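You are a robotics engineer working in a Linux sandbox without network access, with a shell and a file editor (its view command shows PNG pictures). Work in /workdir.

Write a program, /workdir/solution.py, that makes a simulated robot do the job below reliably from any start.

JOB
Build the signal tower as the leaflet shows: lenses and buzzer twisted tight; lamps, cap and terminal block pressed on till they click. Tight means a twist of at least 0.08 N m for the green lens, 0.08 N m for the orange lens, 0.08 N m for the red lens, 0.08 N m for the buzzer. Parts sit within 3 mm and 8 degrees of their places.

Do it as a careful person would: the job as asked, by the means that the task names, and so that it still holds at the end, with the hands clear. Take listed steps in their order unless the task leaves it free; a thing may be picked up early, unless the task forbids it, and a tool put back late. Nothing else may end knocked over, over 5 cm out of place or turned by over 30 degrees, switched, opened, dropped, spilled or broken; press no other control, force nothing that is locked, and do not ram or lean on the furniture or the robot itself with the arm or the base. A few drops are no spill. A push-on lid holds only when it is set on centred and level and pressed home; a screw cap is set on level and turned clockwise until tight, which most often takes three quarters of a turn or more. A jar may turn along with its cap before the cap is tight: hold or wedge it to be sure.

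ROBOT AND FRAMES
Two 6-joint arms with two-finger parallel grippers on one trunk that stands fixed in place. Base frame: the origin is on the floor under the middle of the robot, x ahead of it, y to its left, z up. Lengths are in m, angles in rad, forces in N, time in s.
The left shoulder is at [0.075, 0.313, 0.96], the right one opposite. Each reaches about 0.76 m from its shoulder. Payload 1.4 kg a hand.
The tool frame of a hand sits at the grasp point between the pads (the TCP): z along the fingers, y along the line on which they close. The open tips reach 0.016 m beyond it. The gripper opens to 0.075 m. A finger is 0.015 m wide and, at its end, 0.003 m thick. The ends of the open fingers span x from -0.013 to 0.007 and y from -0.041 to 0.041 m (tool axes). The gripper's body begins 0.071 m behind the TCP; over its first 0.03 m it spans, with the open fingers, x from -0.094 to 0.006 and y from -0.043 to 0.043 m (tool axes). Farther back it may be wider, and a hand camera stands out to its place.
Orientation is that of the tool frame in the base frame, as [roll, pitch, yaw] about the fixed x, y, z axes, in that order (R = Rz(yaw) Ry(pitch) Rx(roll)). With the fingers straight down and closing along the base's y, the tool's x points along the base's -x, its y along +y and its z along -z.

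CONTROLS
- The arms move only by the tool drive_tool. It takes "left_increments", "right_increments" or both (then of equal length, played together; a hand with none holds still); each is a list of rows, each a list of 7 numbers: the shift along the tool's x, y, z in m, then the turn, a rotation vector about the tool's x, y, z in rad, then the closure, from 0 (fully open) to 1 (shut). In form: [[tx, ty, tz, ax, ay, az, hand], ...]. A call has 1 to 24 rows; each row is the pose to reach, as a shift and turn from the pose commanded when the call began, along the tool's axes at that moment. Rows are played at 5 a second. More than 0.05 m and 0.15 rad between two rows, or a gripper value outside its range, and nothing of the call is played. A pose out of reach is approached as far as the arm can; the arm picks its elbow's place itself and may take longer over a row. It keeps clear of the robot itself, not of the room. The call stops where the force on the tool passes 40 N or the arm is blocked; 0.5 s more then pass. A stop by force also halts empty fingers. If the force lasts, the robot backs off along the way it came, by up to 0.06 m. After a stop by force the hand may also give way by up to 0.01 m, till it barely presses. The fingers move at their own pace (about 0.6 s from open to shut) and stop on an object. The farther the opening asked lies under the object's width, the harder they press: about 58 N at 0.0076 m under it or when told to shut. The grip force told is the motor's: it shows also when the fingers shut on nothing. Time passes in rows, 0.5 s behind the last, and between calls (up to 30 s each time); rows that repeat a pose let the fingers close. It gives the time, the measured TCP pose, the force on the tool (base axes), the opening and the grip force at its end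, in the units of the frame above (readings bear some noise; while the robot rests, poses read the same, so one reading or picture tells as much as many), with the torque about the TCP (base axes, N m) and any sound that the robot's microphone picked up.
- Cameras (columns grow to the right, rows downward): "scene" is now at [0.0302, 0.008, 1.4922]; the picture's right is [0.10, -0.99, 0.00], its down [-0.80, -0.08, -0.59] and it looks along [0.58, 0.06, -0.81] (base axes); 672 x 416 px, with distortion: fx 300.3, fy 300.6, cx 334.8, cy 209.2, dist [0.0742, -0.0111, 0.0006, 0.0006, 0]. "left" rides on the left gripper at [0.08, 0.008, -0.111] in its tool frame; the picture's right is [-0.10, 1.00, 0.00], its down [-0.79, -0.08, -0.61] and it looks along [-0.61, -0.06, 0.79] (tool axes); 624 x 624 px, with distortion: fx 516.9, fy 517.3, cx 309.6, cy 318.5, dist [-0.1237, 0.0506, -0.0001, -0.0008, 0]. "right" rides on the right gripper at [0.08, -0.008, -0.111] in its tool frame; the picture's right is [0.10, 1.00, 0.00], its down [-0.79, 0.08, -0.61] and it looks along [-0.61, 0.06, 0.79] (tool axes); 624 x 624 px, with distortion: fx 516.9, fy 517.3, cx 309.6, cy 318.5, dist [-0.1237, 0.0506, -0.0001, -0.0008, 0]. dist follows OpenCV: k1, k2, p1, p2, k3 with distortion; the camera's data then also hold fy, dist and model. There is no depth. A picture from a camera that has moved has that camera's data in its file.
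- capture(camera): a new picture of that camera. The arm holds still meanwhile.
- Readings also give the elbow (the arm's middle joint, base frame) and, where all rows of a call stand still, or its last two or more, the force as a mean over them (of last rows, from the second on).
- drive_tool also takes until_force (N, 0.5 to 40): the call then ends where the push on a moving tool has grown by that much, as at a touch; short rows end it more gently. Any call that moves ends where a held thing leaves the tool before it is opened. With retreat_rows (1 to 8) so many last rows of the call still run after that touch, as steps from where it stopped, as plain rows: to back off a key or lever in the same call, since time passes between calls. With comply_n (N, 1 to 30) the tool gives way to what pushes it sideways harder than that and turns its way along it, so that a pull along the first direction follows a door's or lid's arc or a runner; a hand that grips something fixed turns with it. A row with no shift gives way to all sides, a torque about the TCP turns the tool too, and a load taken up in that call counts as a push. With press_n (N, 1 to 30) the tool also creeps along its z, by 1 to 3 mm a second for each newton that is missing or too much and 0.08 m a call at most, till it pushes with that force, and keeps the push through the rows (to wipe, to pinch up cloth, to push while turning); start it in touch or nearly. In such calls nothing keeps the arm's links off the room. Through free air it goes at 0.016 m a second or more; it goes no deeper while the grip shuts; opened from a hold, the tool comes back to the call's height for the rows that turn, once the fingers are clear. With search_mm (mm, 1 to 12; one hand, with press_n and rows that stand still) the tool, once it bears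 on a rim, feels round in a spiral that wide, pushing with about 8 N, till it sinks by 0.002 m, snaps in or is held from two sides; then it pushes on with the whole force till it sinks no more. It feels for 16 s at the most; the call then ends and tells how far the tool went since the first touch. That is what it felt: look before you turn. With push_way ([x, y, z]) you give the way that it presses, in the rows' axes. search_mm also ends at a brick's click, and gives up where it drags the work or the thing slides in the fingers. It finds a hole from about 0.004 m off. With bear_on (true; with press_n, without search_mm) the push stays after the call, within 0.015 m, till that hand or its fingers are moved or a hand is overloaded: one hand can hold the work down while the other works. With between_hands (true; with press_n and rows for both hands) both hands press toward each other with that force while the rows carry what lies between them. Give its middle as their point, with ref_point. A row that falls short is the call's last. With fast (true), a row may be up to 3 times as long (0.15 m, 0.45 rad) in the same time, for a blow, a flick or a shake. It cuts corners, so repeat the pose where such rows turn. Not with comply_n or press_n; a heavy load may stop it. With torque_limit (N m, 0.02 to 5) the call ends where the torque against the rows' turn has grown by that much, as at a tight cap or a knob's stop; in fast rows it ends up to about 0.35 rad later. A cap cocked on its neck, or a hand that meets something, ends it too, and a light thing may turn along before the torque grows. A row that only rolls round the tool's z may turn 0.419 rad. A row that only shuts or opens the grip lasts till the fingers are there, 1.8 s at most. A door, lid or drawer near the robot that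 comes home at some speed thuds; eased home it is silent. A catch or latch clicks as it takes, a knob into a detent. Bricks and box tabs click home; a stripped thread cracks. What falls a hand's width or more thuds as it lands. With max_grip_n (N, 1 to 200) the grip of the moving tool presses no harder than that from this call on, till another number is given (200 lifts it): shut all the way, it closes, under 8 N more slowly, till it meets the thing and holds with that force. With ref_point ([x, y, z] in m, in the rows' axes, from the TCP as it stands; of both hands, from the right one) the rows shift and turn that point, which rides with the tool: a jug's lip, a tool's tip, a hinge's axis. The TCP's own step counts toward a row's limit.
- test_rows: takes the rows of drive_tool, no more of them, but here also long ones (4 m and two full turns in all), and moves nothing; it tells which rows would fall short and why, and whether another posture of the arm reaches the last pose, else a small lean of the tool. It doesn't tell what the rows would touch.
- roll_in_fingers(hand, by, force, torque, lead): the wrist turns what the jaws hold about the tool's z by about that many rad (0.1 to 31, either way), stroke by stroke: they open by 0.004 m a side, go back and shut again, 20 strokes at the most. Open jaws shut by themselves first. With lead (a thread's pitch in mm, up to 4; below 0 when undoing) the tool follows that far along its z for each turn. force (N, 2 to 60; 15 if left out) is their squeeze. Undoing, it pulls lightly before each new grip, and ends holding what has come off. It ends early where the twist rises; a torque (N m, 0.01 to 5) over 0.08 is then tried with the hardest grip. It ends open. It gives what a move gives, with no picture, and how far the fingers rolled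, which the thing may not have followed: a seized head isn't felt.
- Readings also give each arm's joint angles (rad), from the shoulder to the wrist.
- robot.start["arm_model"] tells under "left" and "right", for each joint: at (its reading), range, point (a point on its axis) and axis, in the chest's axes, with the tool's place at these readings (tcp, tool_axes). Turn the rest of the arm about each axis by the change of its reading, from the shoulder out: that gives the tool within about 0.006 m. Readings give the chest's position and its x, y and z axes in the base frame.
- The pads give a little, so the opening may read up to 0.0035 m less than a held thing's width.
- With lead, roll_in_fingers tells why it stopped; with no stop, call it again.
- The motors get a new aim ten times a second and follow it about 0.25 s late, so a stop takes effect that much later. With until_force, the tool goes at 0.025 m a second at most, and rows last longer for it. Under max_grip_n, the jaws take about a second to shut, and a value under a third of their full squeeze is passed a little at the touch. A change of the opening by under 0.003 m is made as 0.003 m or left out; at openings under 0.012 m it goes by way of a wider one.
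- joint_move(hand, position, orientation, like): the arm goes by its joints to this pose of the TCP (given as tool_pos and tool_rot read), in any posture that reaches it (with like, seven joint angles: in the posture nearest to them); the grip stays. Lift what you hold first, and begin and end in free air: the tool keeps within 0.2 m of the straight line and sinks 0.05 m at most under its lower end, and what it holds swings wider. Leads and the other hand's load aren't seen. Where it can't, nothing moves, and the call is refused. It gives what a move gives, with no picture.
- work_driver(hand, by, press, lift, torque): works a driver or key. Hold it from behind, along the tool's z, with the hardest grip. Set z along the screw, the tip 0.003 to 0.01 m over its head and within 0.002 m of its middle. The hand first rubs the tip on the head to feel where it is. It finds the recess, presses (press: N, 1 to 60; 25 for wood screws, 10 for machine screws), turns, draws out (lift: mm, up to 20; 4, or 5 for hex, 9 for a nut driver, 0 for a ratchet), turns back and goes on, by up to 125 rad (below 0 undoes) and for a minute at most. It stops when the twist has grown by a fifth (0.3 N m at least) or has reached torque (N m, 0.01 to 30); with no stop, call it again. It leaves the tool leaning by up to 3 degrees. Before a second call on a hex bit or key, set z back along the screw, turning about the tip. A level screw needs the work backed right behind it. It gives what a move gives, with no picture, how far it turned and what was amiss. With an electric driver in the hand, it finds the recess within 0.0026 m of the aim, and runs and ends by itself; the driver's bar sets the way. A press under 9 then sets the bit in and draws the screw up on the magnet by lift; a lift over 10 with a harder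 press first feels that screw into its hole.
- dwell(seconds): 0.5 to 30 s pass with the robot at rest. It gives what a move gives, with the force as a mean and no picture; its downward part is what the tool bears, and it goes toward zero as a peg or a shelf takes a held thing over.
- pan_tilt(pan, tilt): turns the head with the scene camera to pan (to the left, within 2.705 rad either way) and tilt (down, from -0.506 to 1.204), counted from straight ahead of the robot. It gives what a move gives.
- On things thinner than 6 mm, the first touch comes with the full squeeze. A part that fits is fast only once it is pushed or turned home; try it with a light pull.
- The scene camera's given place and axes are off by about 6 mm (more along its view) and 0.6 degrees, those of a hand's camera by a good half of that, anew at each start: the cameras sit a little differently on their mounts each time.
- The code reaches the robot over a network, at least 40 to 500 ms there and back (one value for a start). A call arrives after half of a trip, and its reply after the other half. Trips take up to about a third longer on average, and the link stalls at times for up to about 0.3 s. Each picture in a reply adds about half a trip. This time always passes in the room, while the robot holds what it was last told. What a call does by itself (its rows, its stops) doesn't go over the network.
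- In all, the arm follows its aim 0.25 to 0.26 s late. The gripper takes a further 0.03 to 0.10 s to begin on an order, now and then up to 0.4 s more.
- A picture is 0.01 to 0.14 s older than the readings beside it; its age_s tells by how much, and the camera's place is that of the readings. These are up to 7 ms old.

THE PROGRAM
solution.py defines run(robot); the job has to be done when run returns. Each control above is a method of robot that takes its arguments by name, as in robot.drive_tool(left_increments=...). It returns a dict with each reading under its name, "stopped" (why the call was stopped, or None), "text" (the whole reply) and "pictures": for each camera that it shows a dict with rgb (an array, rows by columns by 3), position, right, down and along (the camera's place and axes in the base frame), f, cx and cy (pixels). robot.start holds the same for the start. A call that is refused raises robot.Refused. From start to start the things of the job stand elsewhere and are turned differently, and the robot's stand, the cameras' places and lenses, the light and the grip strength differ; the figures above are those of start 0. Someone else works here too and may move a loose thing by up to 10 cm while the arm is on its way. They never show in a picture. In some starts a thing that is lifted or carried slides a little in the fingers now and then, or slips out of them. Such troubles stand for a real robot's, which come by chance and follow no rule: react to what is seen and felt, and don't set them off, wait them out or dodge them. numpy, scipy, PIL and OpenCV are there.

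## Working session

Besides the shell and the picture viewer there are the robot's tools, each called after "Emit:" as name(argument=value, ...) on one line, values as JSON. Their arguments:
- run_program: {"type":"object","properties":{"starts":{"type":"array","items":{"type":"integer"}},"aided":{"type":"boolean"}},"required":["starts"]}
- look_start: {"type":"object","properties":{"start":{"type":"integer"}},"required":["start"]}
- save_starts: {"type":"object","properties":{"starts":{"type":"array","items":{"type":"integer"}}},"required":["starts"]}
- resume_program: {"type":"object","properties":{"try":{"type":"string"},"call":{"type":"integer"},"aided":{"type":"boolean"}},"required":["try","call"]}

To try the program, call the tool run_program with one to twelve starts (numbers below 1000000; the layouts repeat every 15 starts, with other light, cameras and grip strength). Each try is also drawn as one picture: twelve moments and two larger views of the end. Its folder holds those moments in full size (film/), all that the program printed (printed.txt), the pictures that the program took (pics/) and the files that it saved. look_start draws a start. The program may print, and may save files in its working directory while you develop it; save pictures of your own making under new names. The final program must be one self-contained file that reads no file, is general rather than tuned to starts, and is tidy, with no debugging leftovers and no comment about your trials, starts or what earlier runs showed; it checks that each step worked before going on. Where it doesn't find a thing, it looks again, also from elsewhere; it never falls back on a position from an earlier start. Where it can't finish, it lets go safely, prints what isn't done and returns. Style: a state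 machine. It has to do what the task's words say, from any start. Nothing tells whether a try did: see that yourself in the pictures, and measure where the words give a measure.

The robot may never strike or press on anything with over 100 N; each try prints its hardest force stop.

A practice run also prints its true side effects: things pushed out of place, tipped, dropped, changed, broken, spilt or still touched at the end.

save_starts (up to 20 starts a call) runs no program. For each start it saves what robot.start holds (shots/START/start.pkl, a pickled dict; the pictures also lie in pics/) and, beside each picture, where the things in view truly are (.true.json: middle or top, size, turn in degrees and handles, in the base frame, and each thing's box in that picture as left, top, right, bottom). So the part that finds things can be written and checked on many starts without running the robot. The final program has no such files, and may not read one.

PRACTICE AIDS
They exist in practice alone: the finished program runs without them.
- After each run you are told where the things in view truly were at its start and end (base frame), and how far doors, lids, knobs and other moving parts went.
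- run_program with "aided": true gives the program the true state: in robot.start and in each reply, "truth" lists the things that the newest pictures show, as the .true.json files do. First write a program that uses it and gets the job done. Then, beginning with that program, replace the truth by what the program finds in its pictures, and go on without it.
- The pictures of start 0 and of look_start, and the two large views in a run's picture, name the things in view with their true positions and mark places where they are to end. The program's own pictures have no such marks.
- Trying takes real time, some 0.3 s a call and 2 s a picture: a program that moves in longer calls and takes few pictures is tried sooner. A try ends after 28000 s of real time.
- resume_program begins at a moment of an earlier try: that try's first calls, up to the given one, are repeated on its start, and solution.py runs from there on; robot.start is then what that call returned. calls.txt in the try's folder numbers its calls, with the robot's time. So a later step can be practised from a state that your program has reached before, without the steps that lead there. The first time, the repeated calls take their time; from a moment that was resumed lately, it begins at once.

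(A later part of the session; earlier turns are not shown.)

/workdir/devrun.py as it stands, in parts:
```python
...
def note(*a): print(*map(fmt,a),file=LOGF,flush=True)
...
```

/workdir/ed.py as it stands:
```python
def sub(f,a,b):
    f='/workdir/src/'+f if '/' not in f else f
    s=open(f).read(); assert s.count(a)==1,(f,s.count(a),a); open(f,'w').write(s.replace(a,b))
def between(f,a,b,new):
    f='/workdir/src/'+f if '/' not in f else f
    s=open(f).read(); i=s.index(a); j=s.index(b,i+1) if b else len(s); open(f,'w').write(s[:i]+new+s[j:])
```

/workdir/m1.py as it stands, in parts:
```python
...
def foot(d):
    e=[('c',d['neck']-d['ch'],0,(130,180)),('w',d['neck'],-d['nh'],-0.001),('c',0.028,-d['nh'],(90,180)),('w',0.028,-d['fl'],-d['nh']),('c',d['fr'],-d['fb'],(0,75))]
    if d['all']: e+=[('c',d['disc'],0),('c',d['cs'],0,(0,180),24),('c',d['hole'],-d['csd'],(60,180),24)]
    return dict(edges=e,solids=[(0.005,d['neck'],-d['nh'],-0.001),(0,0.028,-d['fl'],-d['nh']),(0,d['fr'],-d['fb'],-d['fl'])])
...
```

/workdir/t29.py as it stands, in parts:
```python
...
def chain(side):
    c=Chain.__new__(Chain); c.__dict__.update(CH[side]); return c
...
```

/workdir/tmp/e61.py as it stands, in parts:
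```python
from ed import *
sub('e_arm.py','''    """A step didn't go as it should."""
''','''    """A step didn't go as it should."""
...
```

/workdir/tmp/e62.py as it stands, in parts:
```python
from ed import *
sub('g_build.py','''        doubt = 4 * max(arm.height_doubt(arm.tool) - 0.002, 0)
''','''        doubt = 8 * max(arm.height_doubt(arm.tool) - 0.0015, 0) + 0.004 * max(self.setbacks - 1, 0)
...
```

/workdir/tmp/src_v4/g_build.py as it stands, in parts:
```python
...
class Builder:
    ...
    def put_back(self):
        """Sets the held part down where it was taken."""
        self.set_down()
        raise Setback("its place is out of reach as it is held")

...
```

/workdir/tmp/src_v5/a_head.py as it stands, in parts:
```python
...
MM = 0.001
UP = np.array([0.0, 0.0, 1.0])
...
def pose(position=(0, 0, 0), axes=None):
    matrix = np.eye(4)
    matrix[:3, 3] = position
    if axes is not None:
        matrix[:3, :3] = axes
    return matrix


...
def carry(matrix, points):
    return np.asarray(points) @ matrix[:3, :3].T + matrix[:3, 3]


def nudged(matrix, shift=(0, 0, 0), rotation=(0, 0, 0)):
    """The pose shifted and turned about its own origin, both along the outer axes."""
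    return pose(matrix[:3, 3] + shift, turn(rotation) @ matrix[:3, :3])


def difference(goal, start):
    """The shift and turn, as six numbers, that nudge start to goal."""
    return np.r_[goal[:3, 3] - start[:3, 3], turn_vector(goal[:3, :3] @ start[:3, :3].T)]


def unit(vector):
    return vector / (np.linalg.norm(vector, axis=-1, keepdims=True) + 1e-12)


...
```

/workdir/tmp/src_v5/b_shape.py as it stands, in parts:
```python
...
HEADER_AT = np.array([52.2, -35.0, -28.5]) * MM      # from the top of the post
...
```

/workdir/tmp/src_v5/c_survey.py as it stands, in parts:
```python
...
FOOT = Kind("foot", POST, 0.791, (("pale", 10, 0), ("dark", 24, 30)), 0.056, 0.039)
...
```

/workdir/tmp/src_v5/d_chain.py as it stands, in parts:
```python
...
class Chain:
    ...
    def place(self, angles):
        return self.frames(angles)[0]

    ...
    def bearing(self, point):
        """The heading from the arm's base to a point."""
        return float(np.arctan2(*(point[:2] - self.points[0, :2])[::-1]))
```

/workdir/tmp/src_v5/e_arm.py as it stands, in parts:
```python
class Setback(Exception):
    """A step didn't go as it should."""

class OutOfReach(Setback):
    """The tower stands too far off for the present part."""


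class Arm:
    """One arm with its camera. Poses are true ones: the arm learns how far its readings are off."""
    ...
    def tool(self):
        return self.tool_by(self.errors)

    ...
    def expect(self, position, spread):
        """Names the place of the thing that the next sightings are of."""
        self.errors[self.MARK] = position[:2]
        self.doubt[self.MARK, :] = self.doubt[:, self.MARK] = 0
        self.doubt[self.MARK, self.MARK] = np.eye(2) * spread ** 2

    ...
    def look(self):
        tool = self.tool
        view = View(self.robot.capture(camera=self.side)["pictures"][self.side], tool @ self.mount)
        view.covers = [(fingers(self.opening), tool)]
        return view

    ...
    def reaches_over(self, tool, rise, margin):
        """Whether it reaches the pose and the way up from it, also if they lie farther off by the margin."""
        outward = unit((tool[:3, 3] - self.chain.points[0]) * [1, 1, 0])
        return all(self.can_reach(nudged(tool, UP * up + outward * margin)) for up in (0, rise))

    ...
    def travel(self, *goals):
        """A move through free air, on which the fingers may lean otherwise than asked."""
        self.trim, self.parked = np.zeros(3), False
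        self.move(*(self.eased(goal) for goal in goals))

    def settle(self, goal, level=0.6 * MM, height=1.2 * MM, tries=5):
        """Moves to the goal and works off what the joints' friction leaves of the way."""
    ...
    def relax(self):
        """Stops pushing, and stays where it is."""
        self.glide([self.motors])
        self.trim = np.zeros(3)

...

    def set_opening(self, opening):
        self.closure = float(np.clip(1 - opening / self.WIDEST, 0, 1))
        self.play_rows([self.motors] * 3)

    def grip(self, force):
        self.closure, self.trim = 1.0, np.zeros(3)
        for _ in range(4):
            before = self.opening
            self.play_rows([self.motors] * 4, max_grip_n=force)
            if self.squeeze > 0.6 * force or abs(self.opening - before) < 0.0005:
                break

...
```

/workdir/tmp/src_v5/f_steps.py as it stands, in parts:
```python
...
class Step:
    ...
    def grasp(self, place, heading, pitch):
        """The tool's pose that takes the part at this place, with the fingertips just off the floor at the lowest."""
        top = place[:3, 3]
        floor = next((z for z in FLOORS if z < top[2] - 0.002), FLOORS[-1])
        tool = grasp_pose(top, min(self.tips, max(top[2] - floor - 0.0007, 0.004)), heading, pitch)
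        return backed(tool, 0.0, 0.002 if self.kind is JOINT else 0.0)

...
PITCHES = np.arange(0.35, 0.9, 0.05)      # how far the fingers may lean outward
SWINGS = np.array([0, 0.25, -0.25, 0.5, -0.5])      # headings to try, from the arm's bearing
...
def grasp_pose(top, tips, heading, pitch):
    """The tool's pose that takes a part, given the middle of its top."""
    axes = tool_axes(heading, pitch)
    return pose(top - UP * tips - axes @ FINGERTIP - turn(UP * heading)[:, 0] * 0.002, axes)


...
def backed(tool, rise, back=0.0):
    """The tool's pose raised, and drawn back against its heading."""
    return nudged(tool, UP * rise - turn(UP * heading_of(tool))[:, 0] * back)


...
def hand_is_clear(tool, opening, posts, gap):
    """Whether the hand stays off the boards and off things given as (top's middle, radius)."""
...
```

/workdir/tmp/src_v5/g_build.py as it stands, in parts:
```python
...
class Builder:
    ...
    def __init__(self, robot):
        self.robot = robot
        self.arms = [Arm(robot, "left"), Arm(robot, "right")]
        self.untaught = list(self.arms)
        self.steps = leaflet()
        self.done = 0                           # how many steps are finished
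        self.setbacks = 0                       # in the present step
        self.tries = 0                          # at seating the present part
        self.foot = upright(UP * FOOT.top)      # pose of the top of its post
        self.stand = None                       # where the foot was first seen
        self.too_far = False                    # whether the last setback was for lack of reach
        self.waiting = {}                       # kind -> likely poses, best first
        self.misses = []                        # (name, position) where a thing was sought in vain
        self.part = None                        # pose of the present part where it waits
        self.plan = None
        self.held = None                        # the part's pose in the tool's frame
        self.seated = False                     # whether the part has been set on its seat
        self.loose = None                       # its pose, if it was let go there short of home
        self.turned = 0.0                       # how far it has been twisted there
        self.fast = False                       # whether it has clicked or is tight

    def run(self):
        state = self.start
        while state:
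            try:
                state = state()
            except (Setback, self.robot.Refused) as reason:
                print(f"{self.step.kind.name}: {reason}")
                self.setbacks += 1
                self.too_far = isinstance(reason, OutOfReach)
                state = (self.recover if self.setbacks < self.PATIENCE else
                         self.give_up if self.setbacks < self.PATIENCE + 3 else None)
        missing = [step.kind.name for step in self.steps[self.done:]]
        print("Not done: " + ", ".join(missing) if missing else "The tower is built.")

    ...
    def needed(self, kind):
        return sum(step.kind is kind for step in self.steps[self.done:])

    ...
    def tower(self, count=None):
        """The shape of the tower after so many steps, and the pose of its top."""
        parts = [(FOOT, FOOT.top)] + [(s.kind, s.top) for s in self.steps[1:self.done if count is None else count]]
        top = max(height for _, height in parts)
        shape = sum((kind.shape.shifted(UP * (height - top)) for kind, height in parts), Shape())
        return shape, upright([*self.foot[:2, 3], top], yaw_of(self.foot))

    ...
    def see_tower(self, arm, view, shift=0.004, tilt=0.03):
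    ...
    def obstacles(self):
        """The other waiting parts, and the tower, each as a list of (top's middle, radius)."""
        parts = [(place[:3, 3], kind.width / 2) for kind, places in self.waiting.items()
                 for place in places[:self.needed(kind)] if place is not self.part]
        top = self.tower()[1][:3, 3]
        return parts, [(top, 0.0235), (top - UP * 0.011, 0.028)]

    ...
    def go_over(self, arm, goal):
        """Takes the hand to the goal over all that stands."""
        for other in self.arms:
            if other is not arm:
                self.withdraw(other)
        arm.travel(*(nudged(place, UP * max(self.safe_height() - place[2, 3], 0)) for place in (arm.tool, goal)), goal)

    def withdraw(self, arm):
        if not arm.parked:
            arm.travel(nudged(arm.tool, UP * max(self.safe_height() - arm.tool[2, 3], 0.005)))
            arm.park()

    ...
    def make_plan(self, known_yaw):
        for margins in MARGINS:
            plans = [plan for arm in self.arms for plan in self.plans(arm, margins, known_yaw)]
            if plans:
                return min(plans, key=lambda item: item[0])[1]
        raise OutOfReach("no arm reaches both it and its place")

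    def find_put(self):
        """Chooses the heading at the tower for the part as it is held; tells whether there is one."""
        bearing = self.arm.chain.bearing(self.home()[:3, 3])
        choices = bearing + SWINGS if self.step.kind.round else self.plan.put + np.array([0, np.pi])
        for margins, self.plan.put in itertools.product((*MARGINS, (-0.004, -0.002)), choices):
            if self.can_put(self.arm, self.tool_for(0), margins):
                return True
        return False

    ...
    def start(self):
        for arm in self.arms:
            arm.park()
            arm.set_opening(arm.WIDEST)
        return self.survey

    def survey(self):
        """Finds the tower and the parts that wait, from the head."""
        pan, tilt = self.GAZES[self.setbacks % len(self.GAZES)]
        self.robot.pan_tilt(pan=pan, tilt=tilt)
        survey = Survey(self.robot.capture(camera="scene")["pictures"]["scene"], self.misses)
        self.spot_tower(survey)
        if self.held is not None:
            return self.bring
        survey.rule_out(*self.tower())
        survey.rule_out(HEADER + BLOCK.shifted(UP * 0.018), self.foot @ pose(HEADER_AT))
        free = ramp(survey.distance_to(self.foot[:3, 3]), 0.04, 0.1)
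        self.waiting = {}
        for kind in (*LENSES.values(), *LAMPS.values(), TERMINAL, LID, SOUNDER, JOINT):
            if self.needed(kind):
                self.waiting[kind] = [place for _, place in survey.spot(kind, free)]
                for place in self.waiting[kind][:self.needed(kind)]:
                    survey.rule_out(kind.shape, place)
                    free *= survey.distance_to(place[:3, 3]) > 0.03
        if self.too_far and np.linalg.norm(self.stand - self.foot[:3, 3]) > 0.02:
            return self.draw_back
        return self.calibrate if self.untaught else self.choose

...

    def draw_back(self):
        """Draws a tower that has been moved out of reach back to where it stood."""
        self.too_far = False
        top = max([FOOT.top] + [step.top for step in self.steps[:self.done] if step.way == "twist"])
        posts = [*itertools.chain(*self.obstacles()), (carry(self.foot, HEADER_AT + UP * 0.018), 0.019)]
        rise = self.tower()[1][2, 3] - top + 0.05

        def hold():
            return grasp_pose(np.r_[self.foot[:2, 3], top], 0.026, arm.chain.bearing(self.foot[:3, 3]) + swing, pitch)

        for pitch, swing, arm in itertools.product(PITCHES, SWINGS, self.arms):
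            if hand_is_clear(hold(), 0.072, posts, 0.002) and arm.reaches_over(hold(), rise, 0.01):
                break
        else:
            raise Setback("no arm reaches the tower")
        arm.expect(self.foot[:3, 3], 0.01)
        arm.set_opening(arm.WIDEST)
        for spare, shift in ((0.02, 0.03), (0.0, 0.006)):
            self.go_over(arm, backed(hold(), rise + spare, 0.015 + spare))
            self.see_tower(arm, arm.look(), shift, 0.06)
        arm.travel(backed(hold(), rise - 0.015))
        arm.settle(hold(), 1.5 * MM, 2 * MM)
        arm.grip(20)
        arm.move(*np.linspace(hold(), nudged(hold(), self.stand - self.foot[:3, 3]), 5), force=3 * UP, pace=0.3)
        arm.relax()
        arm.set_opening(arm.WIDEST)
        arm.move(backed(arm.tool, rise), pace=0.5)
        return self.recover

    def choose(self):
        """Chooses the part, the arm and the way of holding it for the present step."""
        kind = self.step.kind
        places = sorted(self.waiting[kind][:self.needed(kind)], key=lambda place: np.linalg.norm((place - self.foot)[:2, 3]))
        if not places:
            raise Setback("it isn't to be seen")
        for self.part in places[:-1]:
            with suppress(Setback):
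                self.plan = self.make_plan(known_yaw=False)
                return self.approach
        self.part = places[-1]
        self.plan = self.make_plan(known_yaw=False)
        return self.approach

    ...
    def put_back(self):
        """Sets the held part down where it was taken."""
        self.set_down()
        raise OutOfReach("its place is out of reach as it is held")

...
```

```bash
cd /workdir && cat > tmp/e60.py <<'E'
from ed import *
sub('e_arm.py','''class OutOfReach(Setback):
    """The tower stands too far off for the present part."""


''','')
sub('e_arm.py','''    def set_opening(self, opening):''','''    def drag(self, goal):
        """Draws the heavy thing in the fingers along the bench, as hard as it takes."""
        force = 5
        while force < 25:
            start, way = self.tool[:3, 3], (goal - self.tool)[:3, 3] * [1, 1, 0]
            if np.linalg.norm(way) < 0.01:
                return
            self.move(nudged(goal, 0.01 * unit(way) - way), force=force * unit(way) + 4 * UP, pace=0.5, least=4)
            force += 1.5 if (self.tool[:3, 3] - start) @ unit(way) < 0.006 else 0
        raise Setback("the foot doesn't slide")

    def set_opening(self, opening):''')
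g='g_build.py'
sub(g,'''        self.too_far = False                    # whether the last setback was for lack of reach
''','')
sub(g,'''                self.too_far = isinstance(reason, OutOfReach)
''','')
sub(g,'raise OutOfReach("no arm','raise Setback("no arm')
sub(g,'raise OutOfReach("its place','raise Setback("its place')
sub(g,'''        if self.too_far and np.linalg.norm(self.stand - self.foot[:3, 3]) > 0.02:
            return self.draw_back
''','')
between(g,'    def draw_back(self):','    def choose(self):','''    def draw_back(self):
        """Draws a foot that has been moved out of reach back to where it stood."""
        posts = [*itertools.chain(*self.obstacles()), (carry(self.foot, HEADER_AT + UP * 0.018), 0.019)]
        rise = self.tower()[1][2, 3] - FOOT.top + 0.05

        def hold(top):
            return grasp_pose(top, 0.026, arm.chain.bearing(self.foot[:3, 3]) + swing, pitch)

        for pitch, swing, arm in itertools.product(PITCHES, SWINGS, self.arms):
            if hand_is_clear(hold(self.foot[:3, 3]), 0.072, posts, 0.002) and all(
                    arm.reaches_over(hold(top), rise, 0.02) for top in (self.foot[:3, 3], self.stand)):
                break
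        else:
            self.stand = self.foot[:3, 3].copy()
            return self.choose
        arm.expect(self.foot[:3, 3], 0.01)
        arm.set_opening(arm.WIDEST)
        for spare, shift in ((0.02, 0.03), (0.0, 0.006)):
            self.go_over(arm, backed(hold(self.foot[:3, 3]), rise + spare, 0.015 + spare))
            self.see_tower(arm, arm.look(), shift, 0.06)
        arm.travel(backed(hold(self.foot[:3, 3]), rise - 0.015))
        arm.settle(hold(self.foot[:3, 3]), 1.5 * MM, 2 * MM)
        arm.grip(40)
        if abs(arm.opening - FOOT.width) > 0.005:
            raise Setback("the fingers didn't shut on the foot")
        arm.drag(hold(self.stand))
        self.foot[:3, 3] = self.stand
        return self.recover

''')
sub(g,'''        kind = self.step.kind
        places = sorted(''','''        if np.linalg.norm(self.stand - self.foot[:3, 3]) > 0.03 and not self.all_in_reach():
            return self.draw_back
        kind = self.step.kind
        places = sorted(''')
sub(g,'''    def find_put(self):''','''    def all_in_reach(self):
        """Whether, for each part that is left, one arm reaches both it and its place."""
        def reaches(arm, step, top):
            return arm.reaches_over(step.grasp(pose(top), arm.chain.bearing(top), PITCHES[-1]), step.clears + 0.015, 0.015)

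        return all(any(reaches(arm, step, place[:3, 3]) and reaches(arm, step, np.r_[self.foot[:2, 3], step.top])
                       for arm in self.arms)
                   for step in self.steps[self.done:] for place in self.waiting[step.kind][:self.needed(step.kind)])

    def find_put(self):''')
sub(g,'''        for arm in self.arms:
            self.withdraw(arm)

    def put_back''','''        for arm in self.arms:
            if arm.closure == 1:
                arm.relax()
                arm.set_opening(arm.WIDEST)
            self.withdraw(arm)

    def put_back''')
E
PYTHONPATH=. python3 tmp/e60.py && cat > exp6.py <<'E'

def PREP(b):
    choose=b.choose; st={}
    def first_choose():
        if st: return choose()
        st['o']=b.stand; b.stand=b.foot[:3,3]+[0.08,0.01,0]
        try: return b.draw_back()
        finally: b.stand=st['o']
    b.choose=first_choose
    check=b.check
    def check2():
        r=check()
        return b.finish if b.done>=2 else r
    b.check=check2
_move=Arm.move
def move(self,*g,**k):
    _move(self,*g,**k)
    if traceback.extract_stack(limit=2)[0].name=='drag': note('   drag',self.side,self.tool[:3,3],difference(self.tool,g[-1]),np.round(k['force'],1).tolist(),B.robot.last[self.side+'_wrist_force'],self.opening)
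Arm.move=move
E
python3 mk.py devrun.py exp6.py && cat t15.py | head -40
```

```text
from dv import *
class R: pass
K={'terminal block':TERMINAL,'joint ring':JOINT,'buzzer':SOUNDER,'tower cap':LID,**{k.name:k for k in[*LAMPS.values(),*LENSES.values()]}}
def truth(st):
    T={}
    for f in glob.glob(f'shots/{st}/pics/*.true.json'):
        t=json.load(open(f)); t=t if isinstance(t,list) else t.get('things',t)
        for x in t: T[(x['name'],*x['centre'][:2])]=x
    return list(T.values())
def builder(st):
    r=R(); r.start=pickle.load(open(f'shots/{st}/start.pkl','rb')); b=Builder(r)
    for x in truth(st):
        p=upright([*x['centre'][:2],x['foot_top_z'][1]],np.radians(x['yaw']))
        if x['name']=='tower foot': b.foot=p
        elif x['name'] in K: b.waiting.setdefault(K[x['name']],[]).append(p)
    return b
if __name__=='__main__':
  for st in map(int,sys.argv[1:]):
    b=builder(st); out=[]
    for i,s in enumerate(b.steps):
        b.done=i
        if not b.waiting.get(s.kind): out.append('  ?  '); continue
        try:
            b.choose()
            if not s.kind.round: b.plan=b.make_plan(True)
            out.append('%s%.2f'%(b.arm.side[0].upper(),b.plan.pitch))
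        except Setback as e: out.append(' XXX ')
        b.waiting[s.kind]=[p for p in b.waiting[s.kind] if p is not b.part]
    print('%2d'%st,*out)
```

Emit:
run_program(starts=[60,62,63,71])

```text
start 60: the program ran to its end; ended at 269 s after 125 calls; force stops 0; side effects: none; picture: runs/026_start60/film.png
truly, at the start (base frame, m): tower foot middle [0.528, 0.088, 0.765], turned 159.0 degrees; joint ring middle [0.44, -0.107, 0.769], turned -76.0 degrees; joint ring middle [0.483, -0.278, 0.769], turned -76.0 degrees; joint ring middle [0.517, -0.088, 0.769], turned -76.0 degrees; joint ring middle [0.561, -0.258, 0.769], turned -76.0 degrees; green lamp middle [0.474, 0.488, 0.774], turned -84.0 degrees; green lens middle [0.657, 0.33, 0.781], turned -84.0 degrees; orange lamp middle [0.492, 0.313, 0.774], turned -84.0 degrees; orange lens middle [0.563, 0.409, 0.781], turned -84.0 degrees; red lamp middle [0.483, 0.4, 0.774], turned -84.0 degrees; red lens middle [0.638, 0.505, 0.781], turned -84.0 degrees; buzzer middle [0.6, -0.067, 0.776], turned -76.0 degrees; tower cap middle [0.643, -0.238, 0.767], turned -76.0 degrees; terminal block middle [0.461, -0.192, 0.765], turned -76.0 degrees; tower fittings board middle [0.539, -0.173, 0.753], turned -76.0 degrees; tower parts board middle [0.563, 0.409, 0.75], turned -84.0 degrees
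truly, at the end (base frame, m): tower foot middle [0.533, 0.089, 0.765], turned 160.0 degrees; joint ring middle [0.44, -0.107, 0.769], turned -76.0 degrees; joint ring middle [0.483, -0.278, 0.769], turned -76.0 degrees; joint ring middle [0.533, 0.089, 0.782], turned -58.0 degrees; joint ring middle [0.561, -0.258, 0.769], turned -76.0 degrees; green lamp middle [0.474, 0.488, 0.774], turned -84.0 degrees; green lens middle [0.657, 0.33, 0.781], turned -84.0 degrees; orange lamp middle [0.492, 0.313, 0.774], turned -84.0 degrees; orange lens middle [0.563, 0.409, 0.781], turned -84.0 degrees; red lamp middle [0.483, 0.4, 0.774], turned -84.0 degrees; red lens middle [0.638, 0.505, 0.781], turned -84.0 degrees; buzzer middle [0.6, -0.067, 0.776], turned -76.0 degrees; tower cap middle [0.643, -0.238, 0.767], turned -76.0 degrees; terminal block middle [0.496, 0.138, 0.768], turned -20.0 degrees; tower parts board middle [0.563, 0.409, 0.75], turned -84.0 degrees; tower fittings board middle [0.539, -0.173, 0.753], turned -76.0 degrees
terminal block: the left arm stopped: stopped in row 5 (left hand): the arm was blocked; the commanded pose is now the measured one
Not done: green lamp, green lens, joint ring, orange lamp, orange lens, joint ring, red lamp, red lens, joint ring, buzzer, cap

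start 62: the program ran to its end; ended at 313 s after 133 calls; force stops 0; side effects: none; picture: runs/026_start62/film.png
truly, at the start (base frame, m): tower foot middle [0.506, 0.043, 0.765], turned -104.0 degrees; joint ring middle [0.382, -0.191, 0.769], turned -74.0 degrees; joint ring middle [0.429, -0.36, 0.769], turned -74.0 degrees; joint ring middle [0.46, -0.169, 0.769], turned -74.0 degrees; joint ring middle [0.506, -0.339, 0.769], turned -74.0 degrees; green lamp middle [0.382, 0.385, 0.774], turned -91.0 degrees; green lens middle [0.545, 0.206, 0.781], turned -91.0 degrees; orange lamp middle [0.38, 0.209, 0.774], turned -91.0 degrees; orange lens middle [0.461, 0.295, 0.781], turned -91.0 degrees; red lamp middle [0.381, 0.297, 0.774], turned -91.0 degrees; red lens middle [0.547, 0.382, 0.781], turned -91.0 degrees; buzzer middle [0.541, -0.146, 0.776], turned -74.0 degrees; tower cap middle [0.588, -0.316, 0.767], turned -74.0 degrees; terminal block middle [0.406, -0.275, 0.765], turned -74.0 degrees; tower parts board middle [0.461, 0.295, 0.75], turned -91.0 degrees; tower fittings board middle [0.483, -0.254, 0.753], turned -74.0 degrees
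truly, at the end (base frame, m): tower foot middle [0.573, 0.051, 0.765], turned -101.0 degrees; joint ring middle [0.382, -0.191, 0.769], turned -74.0 degrees; joint ring middle [0.429, -0.36, 0.769], turned -74.0 degrees; joint ring middle [0.573, 0.051, 0.782], turned -56.0 degrees; joint ring middle [0.506, -0.339, 0.769], turned -74.0 degrees; green lamp middle [0.382, 0.385, 0.774], turned -91.0 degrees; green lens middle [0.545, 0.206, 0.781], turned -91.0 degrees; orange lamp middle [0.38, 0.209, 0.774], turned -91.0 degrees; orange lens middle [0.461, 0.295, 0.781], turned -91.0 degrees; red lamp middle [0.381, 0.297, 0.774], turned -91.0 degrees; red lens middle [0.547, 0.382, 0.781], turned -91.0 degrees; buzzer middle [0.541, -0.146, 0.776], turned -74.0 degrees; tower cap middle [0.588, -0.316, 0.767], turned -74.0 degrees; terminal block middle [0.53, 0.007, 0.768], turned -101.0 degrees; tower fittings board middle [0.483, -0.254, 0.753], turned -74.0 degrees; tower parts board middle [0.461, 0.295, 0.75], turned -91.0 degrees
terminal block: the left arm stopped: stopped in row 6 (left hand): the arm was blocked; the commanded pose is now the measured one
Not done: green lamp, green lens, joint ring, orange lamp, orange lens, joint ring, red lamp, red lens, joint ring, buzzer, cap

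start 63: the program ran to its end; ended at 282 s after 128 calls; force stops 0; side effects: none; picture: runs/026_start63/film.png
truly, at the start (base frame, m): tower foot middle [0.555, 0.013, 0.765], turned -5.0 degrees; joint ring middle [0.363, -0.243, 0.769], turned -66.0 degrees; joint ring middle [0.433, -0.404, 0.769], turned -66.0 degrees; joint ring middle [0.436, -0.211, 0.769], turned -66.0 degrees; joint ring middle [0.506, -0.373, 0.769], turned -66.0 degrees; green lamp middle [0.463, 0.366, 0.774], turned -85.0 degrees; green lens middle [0.641, 0.204, 0.781], turned -85.0 degrees; orange lamp middle [0.477, 0.19, 0.774], turned -85.0 degrees; orange lens middle [0.549, 0.285, 0.781], turned -85.0 degrees; red lamp middle [0.47, 0.278, 0.774], turned -85.0 degrees; red lens middle [0.627, 0.379, 0.781], turned -85.0 degrees; buzzer middle [0.514, -0.177, 0.776], turned -66.0 degrees; tower cap middle [0.584, -0.338, 0.767], turned -66.0 degrees; terminal block middle [0.398, -0.324, 0.765], turned -66.0 degrees; tower fittings board middle [0.471, -0.292, 0.753], turned -66.0 degrees; tower parts board middle [0.549, 0.285, 0.75], turned -85.0 degrees
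truly, at the end (base frame, m): tower foot middle [0.571, 0.02, 0.765], turned -5.0 degrees; joint ring middle [0.363, -0.243, 0.769], turned -66.0 degrees; joint ring middle [0.433, -0.404, 0.769], turned -66.0 degrees; joint ring middle [0.571, 0.019, 0.782], turned -60.0 degrees; joint ring middle [0.506, -0.373, 0.769], turned -66.0 degrees; green lamp middle [0.463, 0.366, 0.774], turned -85.0 degrees; green lens middle [0.641, 0.204, 0.781], turned -85.0 degrees; orange lamp middle [0.477, 0.19, 0.774], turned -85.0 degrees; orange lens middle [0.549, 0.285, 0.781], turned -85.0 degrees; red lamp middle [0.47, 0.278, 0.774], turned -85.0 degrees; red lens middle [0.627, 0.379, 0.781], turned -85.0 degrees; buzzer middle [0.514, -0.177, 0.776], turned -66.0 degrees; tower cap middle [0.584, -0.338, 0.767], turned -66.0 degrees; terminal block middle [0.62, -0.019, 0.768], turned -4.0 degrees; tower fittings board middle [0.471, -0.292, 0.753], turned -66.0 degrees; tower parts board middle [0.549, 0.285, 0.75], turned -85.0 degrees
terminal block: the left arm stopped: stopped in row 5 (left hand): the arm was blocked; the commanded pose is now the measured one
Not done: green lamp, green lens, joint ring, orange lamp, orange lens, joint ring, red lamp, red lens, joint ring, buzzer, cap

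start 71: the program ran to its end; ended at 438 s after 208 calls; force stops 0; side effects: none; picture: runs/026_start71/film.png
truly, at the start (base frame, m): tower foot middle [0.57, 0.077, 0.765], turned -40.0 degrees; joint ring middle [0.375, -0.14, 0.769], turned -85.0 degrees; joint ring middle [0.391, -0.315, 0.769], turned -85.0 degrees; joint ring middle [0.455, -0.133, 0.769], turned -85.0 degrees; joint ring middle [0.471, -0.308, 0.769], turned -85.0 degrees; green lamp middle [0.457, 0.472, 0.774], turned -86.0 degrees; green lens middle [0.634, 0.309, 0.781], turned -86.0 degrees; orange lamp middle [0.47, 0.297, 0.774], turned -86.0 degrees; orange lens middle [0.543, 0.39, 0.781], turned -86.0 degrees; red lamp middle [0.463, 0.385, 0.774], turned -86.0 degrees; red lens middle [0.621, 0.484, 0.781], turned -86.0 degrees; buzzer middle [0.539, -0.125, 0.776], turned -85.0 degrees; tower cap middle [0.555, -0.3, 0.767], turned -85.0 degrees; terminal block middle [0.383, -0.228, 0.765], turned -85.0 degrees; tower fittings board middle [0.463, -0.22, 0.753], turned -85.0 degrees; tower parts board middle [0.543, 0.39, 0.75], turned -86.0 degrees
truly, at the end (base frame, m): tower foot middle [0.567, 0.089, 0.765], turned -37.0 degrees; joint ring middle [0.375, -0.14, 0.769], turned -85.0 degrees; joint ring middle [0.391, -0.315, 0.769], turned -85.0 degrees; joint ring middle [0.566, 0.089, 0.782], turned -57.0 degrees; joint ring middle [0.471, -0.308, 0.769], turned -85.0 degrees; green lamp middle [0.457, 0.472, 0.774], turned -86.0 degrees; green lens middle [0.634, 0.309, 0.781], turned -86.0 degrees; orange lamp middle [0.47, 0.297, 0.774], turned -86.0 degrees; orange lens middle [0.543, 0.39, 0.781], turned -86.0 degrees;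 red lamp middle [0.463, 0.385, 0.774], turned -86.0 degrees; red lens middle [0.621, 0.484, 0.781], turned -86.0 degrees; buzzer middle [0.539, -0.125, 0.776], turned -85.0 degrees; tower cap middle [0.555, -0.3, 0.767], turned -85.0 degrees; terminal block middle [0.588, 0.03, 0.768], turned -36.0 degrees; tower fittings board middle [0.463, -0.22, 0.753], turned -85.0 degrees; tower parts board middle [0.543, 0.39, 0.75], turned -86.0 degrees
terminal block: the tower isn't where it was
terminal block: it isn't home
Not done: green lamp, green lens, joint ring, orange lamp, orange lens, joint ring, red lamp, red lens, joint ring, buzzer, cap
```

```bash
cd /workdir && for s in 60 62 63 71; do echo == $s; grep -E "drag|XX|draw_back|!!|## (survey|choose)" runs/026_start$s/dev.txt | cut -c1-170; done
```

```text
== 60
## survey 0 terminal block call 4 foot [0.0 0.0]
## draw_back 0 terminal block call 30 foot [536.9 83.0]
   drag left [535.9 86.5 784.1] [-6.3 -0.1 1.8|0.8 1.1 -0.1] [5.0, 0.6, 4.0] [-13.0, -0.2, -0.8] 0.0554
  !! 42 drive_tool ['stopped in row 5 (left hand): the arm was blocked; the commanded pose is now the measured ']
  XX draw_back 0 terminal block Setback('the left arm stopped: stopped in row 5 (left hand): the arm was blocked; the commanded pose is now the measured one')
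## survey 0 terminal block call 46 foot [537.2 82.9]
## choose 0 terminal block call 48 foot [544.7 81.7]
  !! 86 drive_tool ['heard: snap'] tool [494.2 137.1 789.9] w 0.013
## choose 1 joint ring call 90 foot [544.0 83.6]
== 62
## survey 0 terminal block call 4 foot [0.0 0.0]
## draw_back 0 terminal block call 30 foot [515.3 43.9]
   drag left [517.8 50.1 783.7] [-2.9 3.7 1.2|0.4 -0.2 0.5] [5.0, 0.6, 4.0] [-10.8, 2.8, -4.0] 0.0556
   drag left [518.7 50.5 783.6] [-9.1 -0.3 1.2|0.8 1.2 0.3] [5.0, 0.3, 4.0] [-10.2, 0.5, -1.8] 0.0556
   drag left [528.4 52.3 784.0] [-0.2 1.1 1.5|0.2 -0.1 0.5] [6.5, 0.4, 4.0] [-5.1, -0.9, -3.9] 0.0557
   drag left [535.4 52.8 783.8] [-3.0 0.1 1.4|0.3 0.4 0.1] [6.5, 0.3, 4.0] [-9.7, 2.0, -2.3] 0.0556
   drag left [540.9 53.2 783.5] [-4.5 -0.1 1.1|0.4 0.7 0.1] [6.5, 0.3, 4.0] [-15.1, 3.5, -1.3] 0.0556
   drag left [555.2 55.3 783.8] [4.3 1.7 1.4|0.1 -1.1 0.3] [8.0, 0.3, 4.0] [-8.6, 0.7, -3.4] 0.0556
   drag left [568.8 55.5 784.4] [3.6 0.2 1.9|0.1 -1.2 0.4] [8.0, -0.0, 4.0] [-7.8, -0.4, -6.7] 0.0554
  !! 48 drive_tool ['stopped in row 6 (left hand): the arm was blocked; the commanded pose is now the measured ']
  XX draw_back 0 terminal block Setback('the left arm stopped: stopped in row 6 (left hand): the arm was blocked; the commanded pose is now the measured one')
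## survey 0 terminal block call 52 foot [515.4 44.0]
## choose 0 terminal block call 54 foot [585.4 50.8]
  !! 98 drive_tool ['heard: snap'] tool [533.3 9.1 786.7] w 0.0329
## choose 1 joint ring call 102 foot [584.4 51.2]
== 63
## survey 0 terminal block call 4 foot [0.0 0.0]
## draw_back 0 terminal block call 30 foot [556.0 8.1]
   drag left [553.3 14.1 782.9] [-5.5 1.1 1.6|0.6 0.7 -0.0] [5.0, 0.7, 4.0] [-9.8, 1.6, -2.2] 0.0556
   drag left [557.9 16.2 783.0] [-5.3 1.0 1.8|0.8 0.7 -0.0] [6.5, 0.7, 4.0] [-9.6, -0.2, -3.3] 0.0556
  !! 43 drive_tool ['stopped in row 5 (left hand): the arm was blocked; the commanded pose is now the measured ']
  XX draw_back 0 terminal block Setback('the left arm stopped: stopped in row 5 (left hand): the arm was blocked; the commanded pose is now the measured one')
## survey 0 terminal block call 47 foot [556.5 8.0]
## choose 0 terminal block call 49 foot [571.7 12.4]
  !! 93 drive_tool ['heard: snap'] tool [609.8 -23.0 789.3] w 0.0127
## choose 1 joint ring call 97 foot [572.0 14.0]
== 71
## survey 0 terminal block call 4 foot [0.0 0.0]
  XX calibrate 0 terminal block Setback("the tower isn't where it was")
## survey 0 terminal block call 14 foot [571.6 80.1]
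## draw_back 0 terminal block call 40 foot [505.4 148.8]
   drag left [505.1 150.4 783.4] [-6.5 -0.8 0.8|0.4 1.2 0.0] [5.0, 0.6, 4.0] [-3.8, -2.7, -2.0] 0.0556
   drag left [510.4 151.6 783.1] [-4.7 0.1 0.4|0.3 0.7 0.2] [6.5, 0.8, 4.0] [-9.9, -1.0, -3.2] 0.0556
   drag left [524.5 154.3 783.3] [4.2 1.5 0.7|0.0 -1.0 -0.1] [8.0, 0.9, 4.0] [-6.2, -0.4, -4.9] 0.0556
   drag left [543.6 157.7 783.3] [9.1 2.5 0.7|-0.1 -1.9 0.1] [8.0, 0.7, 4.0] [-5.0, -1.1, -9.7] 0.0556
   drag left [559.4 158.7 783.3] [5.8 0.5 0.7|0.1 -1.5 0.1] [8.0, 0.4, 4.0] [-8.4, -0.3, -5.2] 0.0556
   drag left [575.5 160.0 783.3] [6.2 0.8 0.7|0.2 -1.4 0.3] [8.0, 0.3, 4.0] [-9.2, 0.1, -6.3] 0.0556
## survey 0 terminal block call 60 foot [585.4 158.8]
## choose 0 terminal block call 62 foot [575.0 160.0]
## draw_back 0 terminal block call 62 foot [575.0 160.0]
   drag left [569.6 153.7 783.2] [-0.7 3.9 0.6|-0.4 0.4 0.2] [-0.2, -5.0, 4.0] [-11.4, 8.6, -2.9] 0.0556
   drag left [569.1 150.8 783.8] [-0.3 7.1 1.2|-0.1 0.6 0.6] [-0.2, -5.0, 4.0] [7.8, 5.7, -2.7] 0.0556
   drag left [565.1 135.1 783.2] [-3.8 -5.8 0.7|-0.3 0.5 -0.8] [-0.1, -6.5, 4.0] [0.0, 5.4, -4.6] 0.0556
   drag left [563.8 127.2 783.3] [-1.7 2.1 0.8|-0.2 0.5 0.0] [0.3, -6.5, 4.0] [-3.4, 8.5, -3.5] 0.0556
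   drag left [562.1 114.0 783.8] [-2.6 -3.3 1.2|-0.2 0.4 -0.6] [0.5, -6.5, 4.0] [-2.8, 6.7, -2.7] 0.0556
   drag left [562.6 106.5 783.9] [-1.2 2.3 1.3|-0.1 0.7 0.0] [1.1, -6.4, 4.0] [-4.1, 8.4, -4.3] 0.0556
   drag left [562.6 98.7 783.7] [-2.0 2.0 1.1|-0.2 0.3 0.0] [1.3, -6.4, 4.0] [-2.6, 8.0, -3.3] 0.0556
   drag left [564.5 90.9 783.8] [-1.1 1.8 1.2|-0.2 0.2 0.1] [1.9, -6.2, 4.0] [-5.8, 7.2, -3.3] 0.0556
## survey 0 terminal block call 84 foot [571.2 81.8]
## choose 0 terminal block call 86 foot [571.2 96.6]
  !! 169 drive_tool ['heard: snap'] tool [585.7 27.8 787.3] w 0.0327
## choose 1 joint ring call 173 foot [569.6 93.6]
```

```bash
cd /workdir && cat > tmp/e61.py <<'E'
from ed import *
between('e_arm.py','    def drag(self, goal):','    def set_opening(self','''    def drag(self, goal, width):
        """Draws a heavy thing of this width along the bench, as hard as it takes; tells whether it got there."""
        force = 6
        for _ in range(25):
            start, way = self.tool[:3, 3], (goal - self.tool)[:3, 3] * [1, 1, 0]
            if force > 20 or abs(self.opening - width) > 0.005:
                break
            if np.linalg.norm(way) < 0.01:
                return True
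            with suppress(Setback):
                self.move(nudged(goal, 0.01 * unit(way) - way), force=force * unit(way) + 4 * UP, pace=0.5, least=4)
            force += 1.5 if (self.tool[:3, 3] - start) @ unit(way) < 0.005 else 0
        return False

''')
sub('g_build.py','''        if abs(arm.opening - FOOT.width) > 0.005:
            raise Setback("the fingers didn't shut on the foot")
        arm.drag(hold(self.stand))
''','''        if not arm.drag(hold(self.stand), FOOT.width):
            raise Setback("the foot doesn't come along")
''')
E
PYTHONPATH=. python3 tmp/e61.py && python3 - <<'E'
s=open('/workdir/exp6.py').read()
s=s.replace("""    _move(self,*g,**k)
    if traceback""","""    try: _move(self,*g,**k)
    finally:
      if traceback""")
open('/workdir/exp6.py','w').write(s)
E
python3 mk.py devrun.py exp6.py
```

```text
(no output)
```

Emit:
run_program(starts=[60,63,46])

```text
start 60: the program ran to its end; ended at 334 s after 159 calls; force stops 0; side effects: none; picture: runs/027_start60/film.png
truly, at the start (base frame, m): tower foot middle [0.528, 0.088, 0.765], turned 159.0 degrees; joint ring middle [0.44, -0.107, 0.769], turned -76.0 degrees; joint ring middle [0.483, -0.278, 0.769], turned -76.0 degrees; joint ring middle [0.517, -0.088, 0.769], turned -76.0 degrees; joint ring middle [0.561, -0.258, 0.769], turned -76.0 degrees; green lamp middle [0.474, 0.488, 0.774], turned -84.0 degrees; green lens middle [0.657, 0.33, 0.781], turned -84.0 degrees; orange lamp middle [0.492, 0.313, 0.774], turned -84.0 degrees; orange lens middle [0.563, 0.409, 0.781], turned -84.0 degrees; red lamp middle [0.483, 0.4, 0.774], turned -84.0 degrees; red lens middle [0.638, 0.505, 0.781], turned -84.0 degrees; buzzer middle [0.6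, -0.067, 0.776], turned -76.0 degrees; tower cap middle [0.643, -0.238, 0.767], turned -76.0 degrees; terminal block middle [0.461, -0.192, 0.765], turned -76.0 degrees; tower fittings board middle [0.539, -0.173, 0.753], turned -76.0 degrees; tower parts board middle [0.563, 0.409, 0.75], turned -84.0 degrees
truly, at the end (base frame, m): tower foot middle [0.543, 0.09, 0.765], turned 171.0 degrees; joint ring middle [0.44, -0.107, 0.769], turned -76.0 degrees; joint ring middle [0.483, -0.278, 0.769], turned -76.0 degrees; joint ring middle [0.543, 0.09, 0.782], turned -58.0 degrees; joint ring middle [0.561, -0.258, 0.769], turned -76.0 degrees; green lamp middle [0.474, 0.488, 0.774], turned -84.0 degrees; green lens middle [0.657, 0.33, 0.781], turned -84.0 degrees; orange lamp middle [0.492, 0.313, 0.774], turned -84.0 degrees; orange lens middle [0.563, 0.409, 0.781], turned -84.0 degrees; red lamp middle [0.483, 0.4, 0.774], turned -84.0 degrees; red lens middle [0.638, 0.505, 0.781], turned -84.0 degrees; buzzer middle [0.6, -0.067, 0.776], turned -76.0 degrees; tower cap middle [0.643, -0.238, 0.767], turned -76.0 degrees; terminal block middle [0.498, 0.132, 0.768], turned -9.0 degrees; tower fittings board middle [0.539, -0.173, 0.753], turned -76.0 degrees; tower parts board middle [0.563, 0.409, 0.75], turned -84.0 degrees
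Not done: green lamp, green lens, joint ring, orange lamp, orange lens, joint ring, red lamp, red lens, joint ring, buzzer, cap

start 63: the program ran to its end; ended at 358 s after 164 calls; force stops 0; side effects: none; picture: runs/027_start63/film.png
truly, at the start (base frame, m): tower foot middle [0.555, 0.013, 0.765], turned -5.0 degrees; joint ring middle [0.363, -0.243, 0.769], turned -66.0 degrees; joint ring middle [0.433, -0.404, 0.769], turned -66.0 degrees; joint ring middle [0.436, -0.211, 0.769], turned -66.0 degrees; joint ring middle [0.506, -0.373, 0.769], turned -66.0 degrees; green lamp middle [0.463, 0.366, 0.774], turned -85.0 degrees; green lens middle [0.641, 0.204, 0.781], turned -85.0 degrees; orange lamp middle [0.477, 0.19, 0.774], turned -85.0 degrees; orange lens middle [0.549, 0.285, 0.781], turned -85.0 degrees; red lamp middle [0.47, 0.278, 0.774], turned -85.0 degrees; red lens middle [0.627, 0.379, 0.781], turned -85.0 degrees; buzzer middle [0.514, -0.177, 0.776], turned -66.0 degrees; tower cap middle [0.584, -0.338, 0.767], turned -66.0 degrees; terminal block middle [0.398, -0.324, 0.765], turned -66.0 degrees; tower fittings board middle [0.471, -0.292, 0.753], turned -66.0 degrees; tower parts board middle [0.549, 0.285, 0.75], turned -85.0 degrees
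truly, at the end (base frame, m): tower foot middle [0.562, 0.018, 0.765], turned -2.0 degrees; joint ring middle [0.363, -0.243, 0.769], turned -66.0 degrees; joint ring middle [0.433, -0.404, 0.769], turned -66.0 degrees; joint ring middle [0.562, 0.018, 0.782], turned -55.0 degrees; joint ring middle [0.506, -0.373, 0.769], turned -66.0 degrees; green lamp middle [0.463, 0.366, 0.774], turned -85.0 degrees; green lens middle [0.641, 0.204, 0.781], turned -85.0 degrees; orange lamp middle [0.477, 0.19, 0.774], turned -85.0 degrees; orange lens middle [0.549, 0.285, 0.781], turned -85.0 degrees; red lamp middle [0.47, 0.278, 0.774], turned -85.0 degrees; red lens middle [0.627, 0.379, 0.781], turned -85.0 degrees; buzzer middle [0.514, -0.177, 0.776], turned -66.0 degrees; tower cap middle [0.584, -0.338, 0.767], turned -66.0 degrees; terminal block middle [0.613, -0.017, 0.768], turned -1.0 degrees; tower fittings board middle [0.471, -0.292, 0.753], turned -66.0 degrees; tower parts board middle [0.549, 0.285, 0.75], turned -85.0 degrees
Not done: green lamp, green lens, joint ring, orange lamp, orange lens, joint ring, red lamp, red lens, joint ring, buzzer, cap

start 46: the program ran to its end; ended at 278 s after 120 calls; force stops 0; side effects: none; picture: runs/027_start46/film.png
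truly, at the start (base frame, m): tower foot middle [0.527, 0.091, 0.765], turned -75.0 degrees; joint ring middle [0.362, -0.209, 0.769], turned -63.0 degrees; joint ring middle [0.441, -0.367, 0.769], turned -63.0 degrees; joint ring middle [0.433, -0.174, 0.769], turned -63.0 degrees; joint ring middle [0.512, -0.331, 0.769], turned -63.0 degrees; green lamp middle [0.384, 0.463, 0.774], turned -91.0 degrees; orange lamp middle [0.381, 0.287, 0.774], turned -91.0 degrees; orange lens middle [0.462, 0.374, 0.781], turned -91.0 degrees; red lamp middle [0.382, 0.375, 0.774], turned -91.0 degrees; red lens middle [0.549, 0.461, 0.781], turned -91.0 degrees; buzzer middle [0.509, -0.135, 0.776], turned -63.0 degrees; tower cap middle [0.588, -0.293, 0.767], turned -63.0 degrees; terminal block middle [0.401, -0.288, 0.765], turned -63.0 degrees; tower fittings board middle [0.473, -0.252, 0.753], turned -63.0 degrees; tower parts board middle [0.462, 0.374, 0.75], turned -91.0 degrees
truly, at the end (base frame, m): tower foot middle [0.507, 0.086, 0.765], turned -87.0 degrees; joint ring middle [0.362, -0.209, 0.769], turned -63.0 degrees; joint ring middle [0.441, -0.367, 0.769], turned -63.0 degrees; joint ring middle [0.506, 0.086, 0.782], turned -50.0 degrees; joint ring middle [0.512, -0.331, 0.769], turned -63.0 degrees; green lamp middle [0.384, 0.463, 0.774], turned -91.0 degrees; green lens middle [0.546, 0.285, 0.781], turned -91.0 degrees; orange lamp middle [0.381, 0.287, 0.774], turned -91.0 degrees; orange lens middle [0.462, 0.374, 0.781], turned -91.0 degrees; red lamp middle [0.382, 0.375, 0.774], turned -91.0 degrees; red lens middle [0.549, 0.461, 0.781], turned -91.0 degrees; buzzer middle [0.509, -0.135, 0.776], turned -63.0 degrees; tower cap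 middle [0.588, -0.293, 0.767], turned -63.0 degrees; terminal block middle [0.476, 0.032, 0.768], turned -86.0 degrees; tower parts board middle [0.462, 0.374, 0.75], turned -91.0 degrees; tower fittings board middle [0.473, -0.252, 0.753], turned -63.0 degrees
terminal block: the tower isn't where it was
Not done: green lamp, green lens, joint ring, orange lamp, orange lens, joint ring, red lamp, red lens, joint ring, buzzer, cap
```

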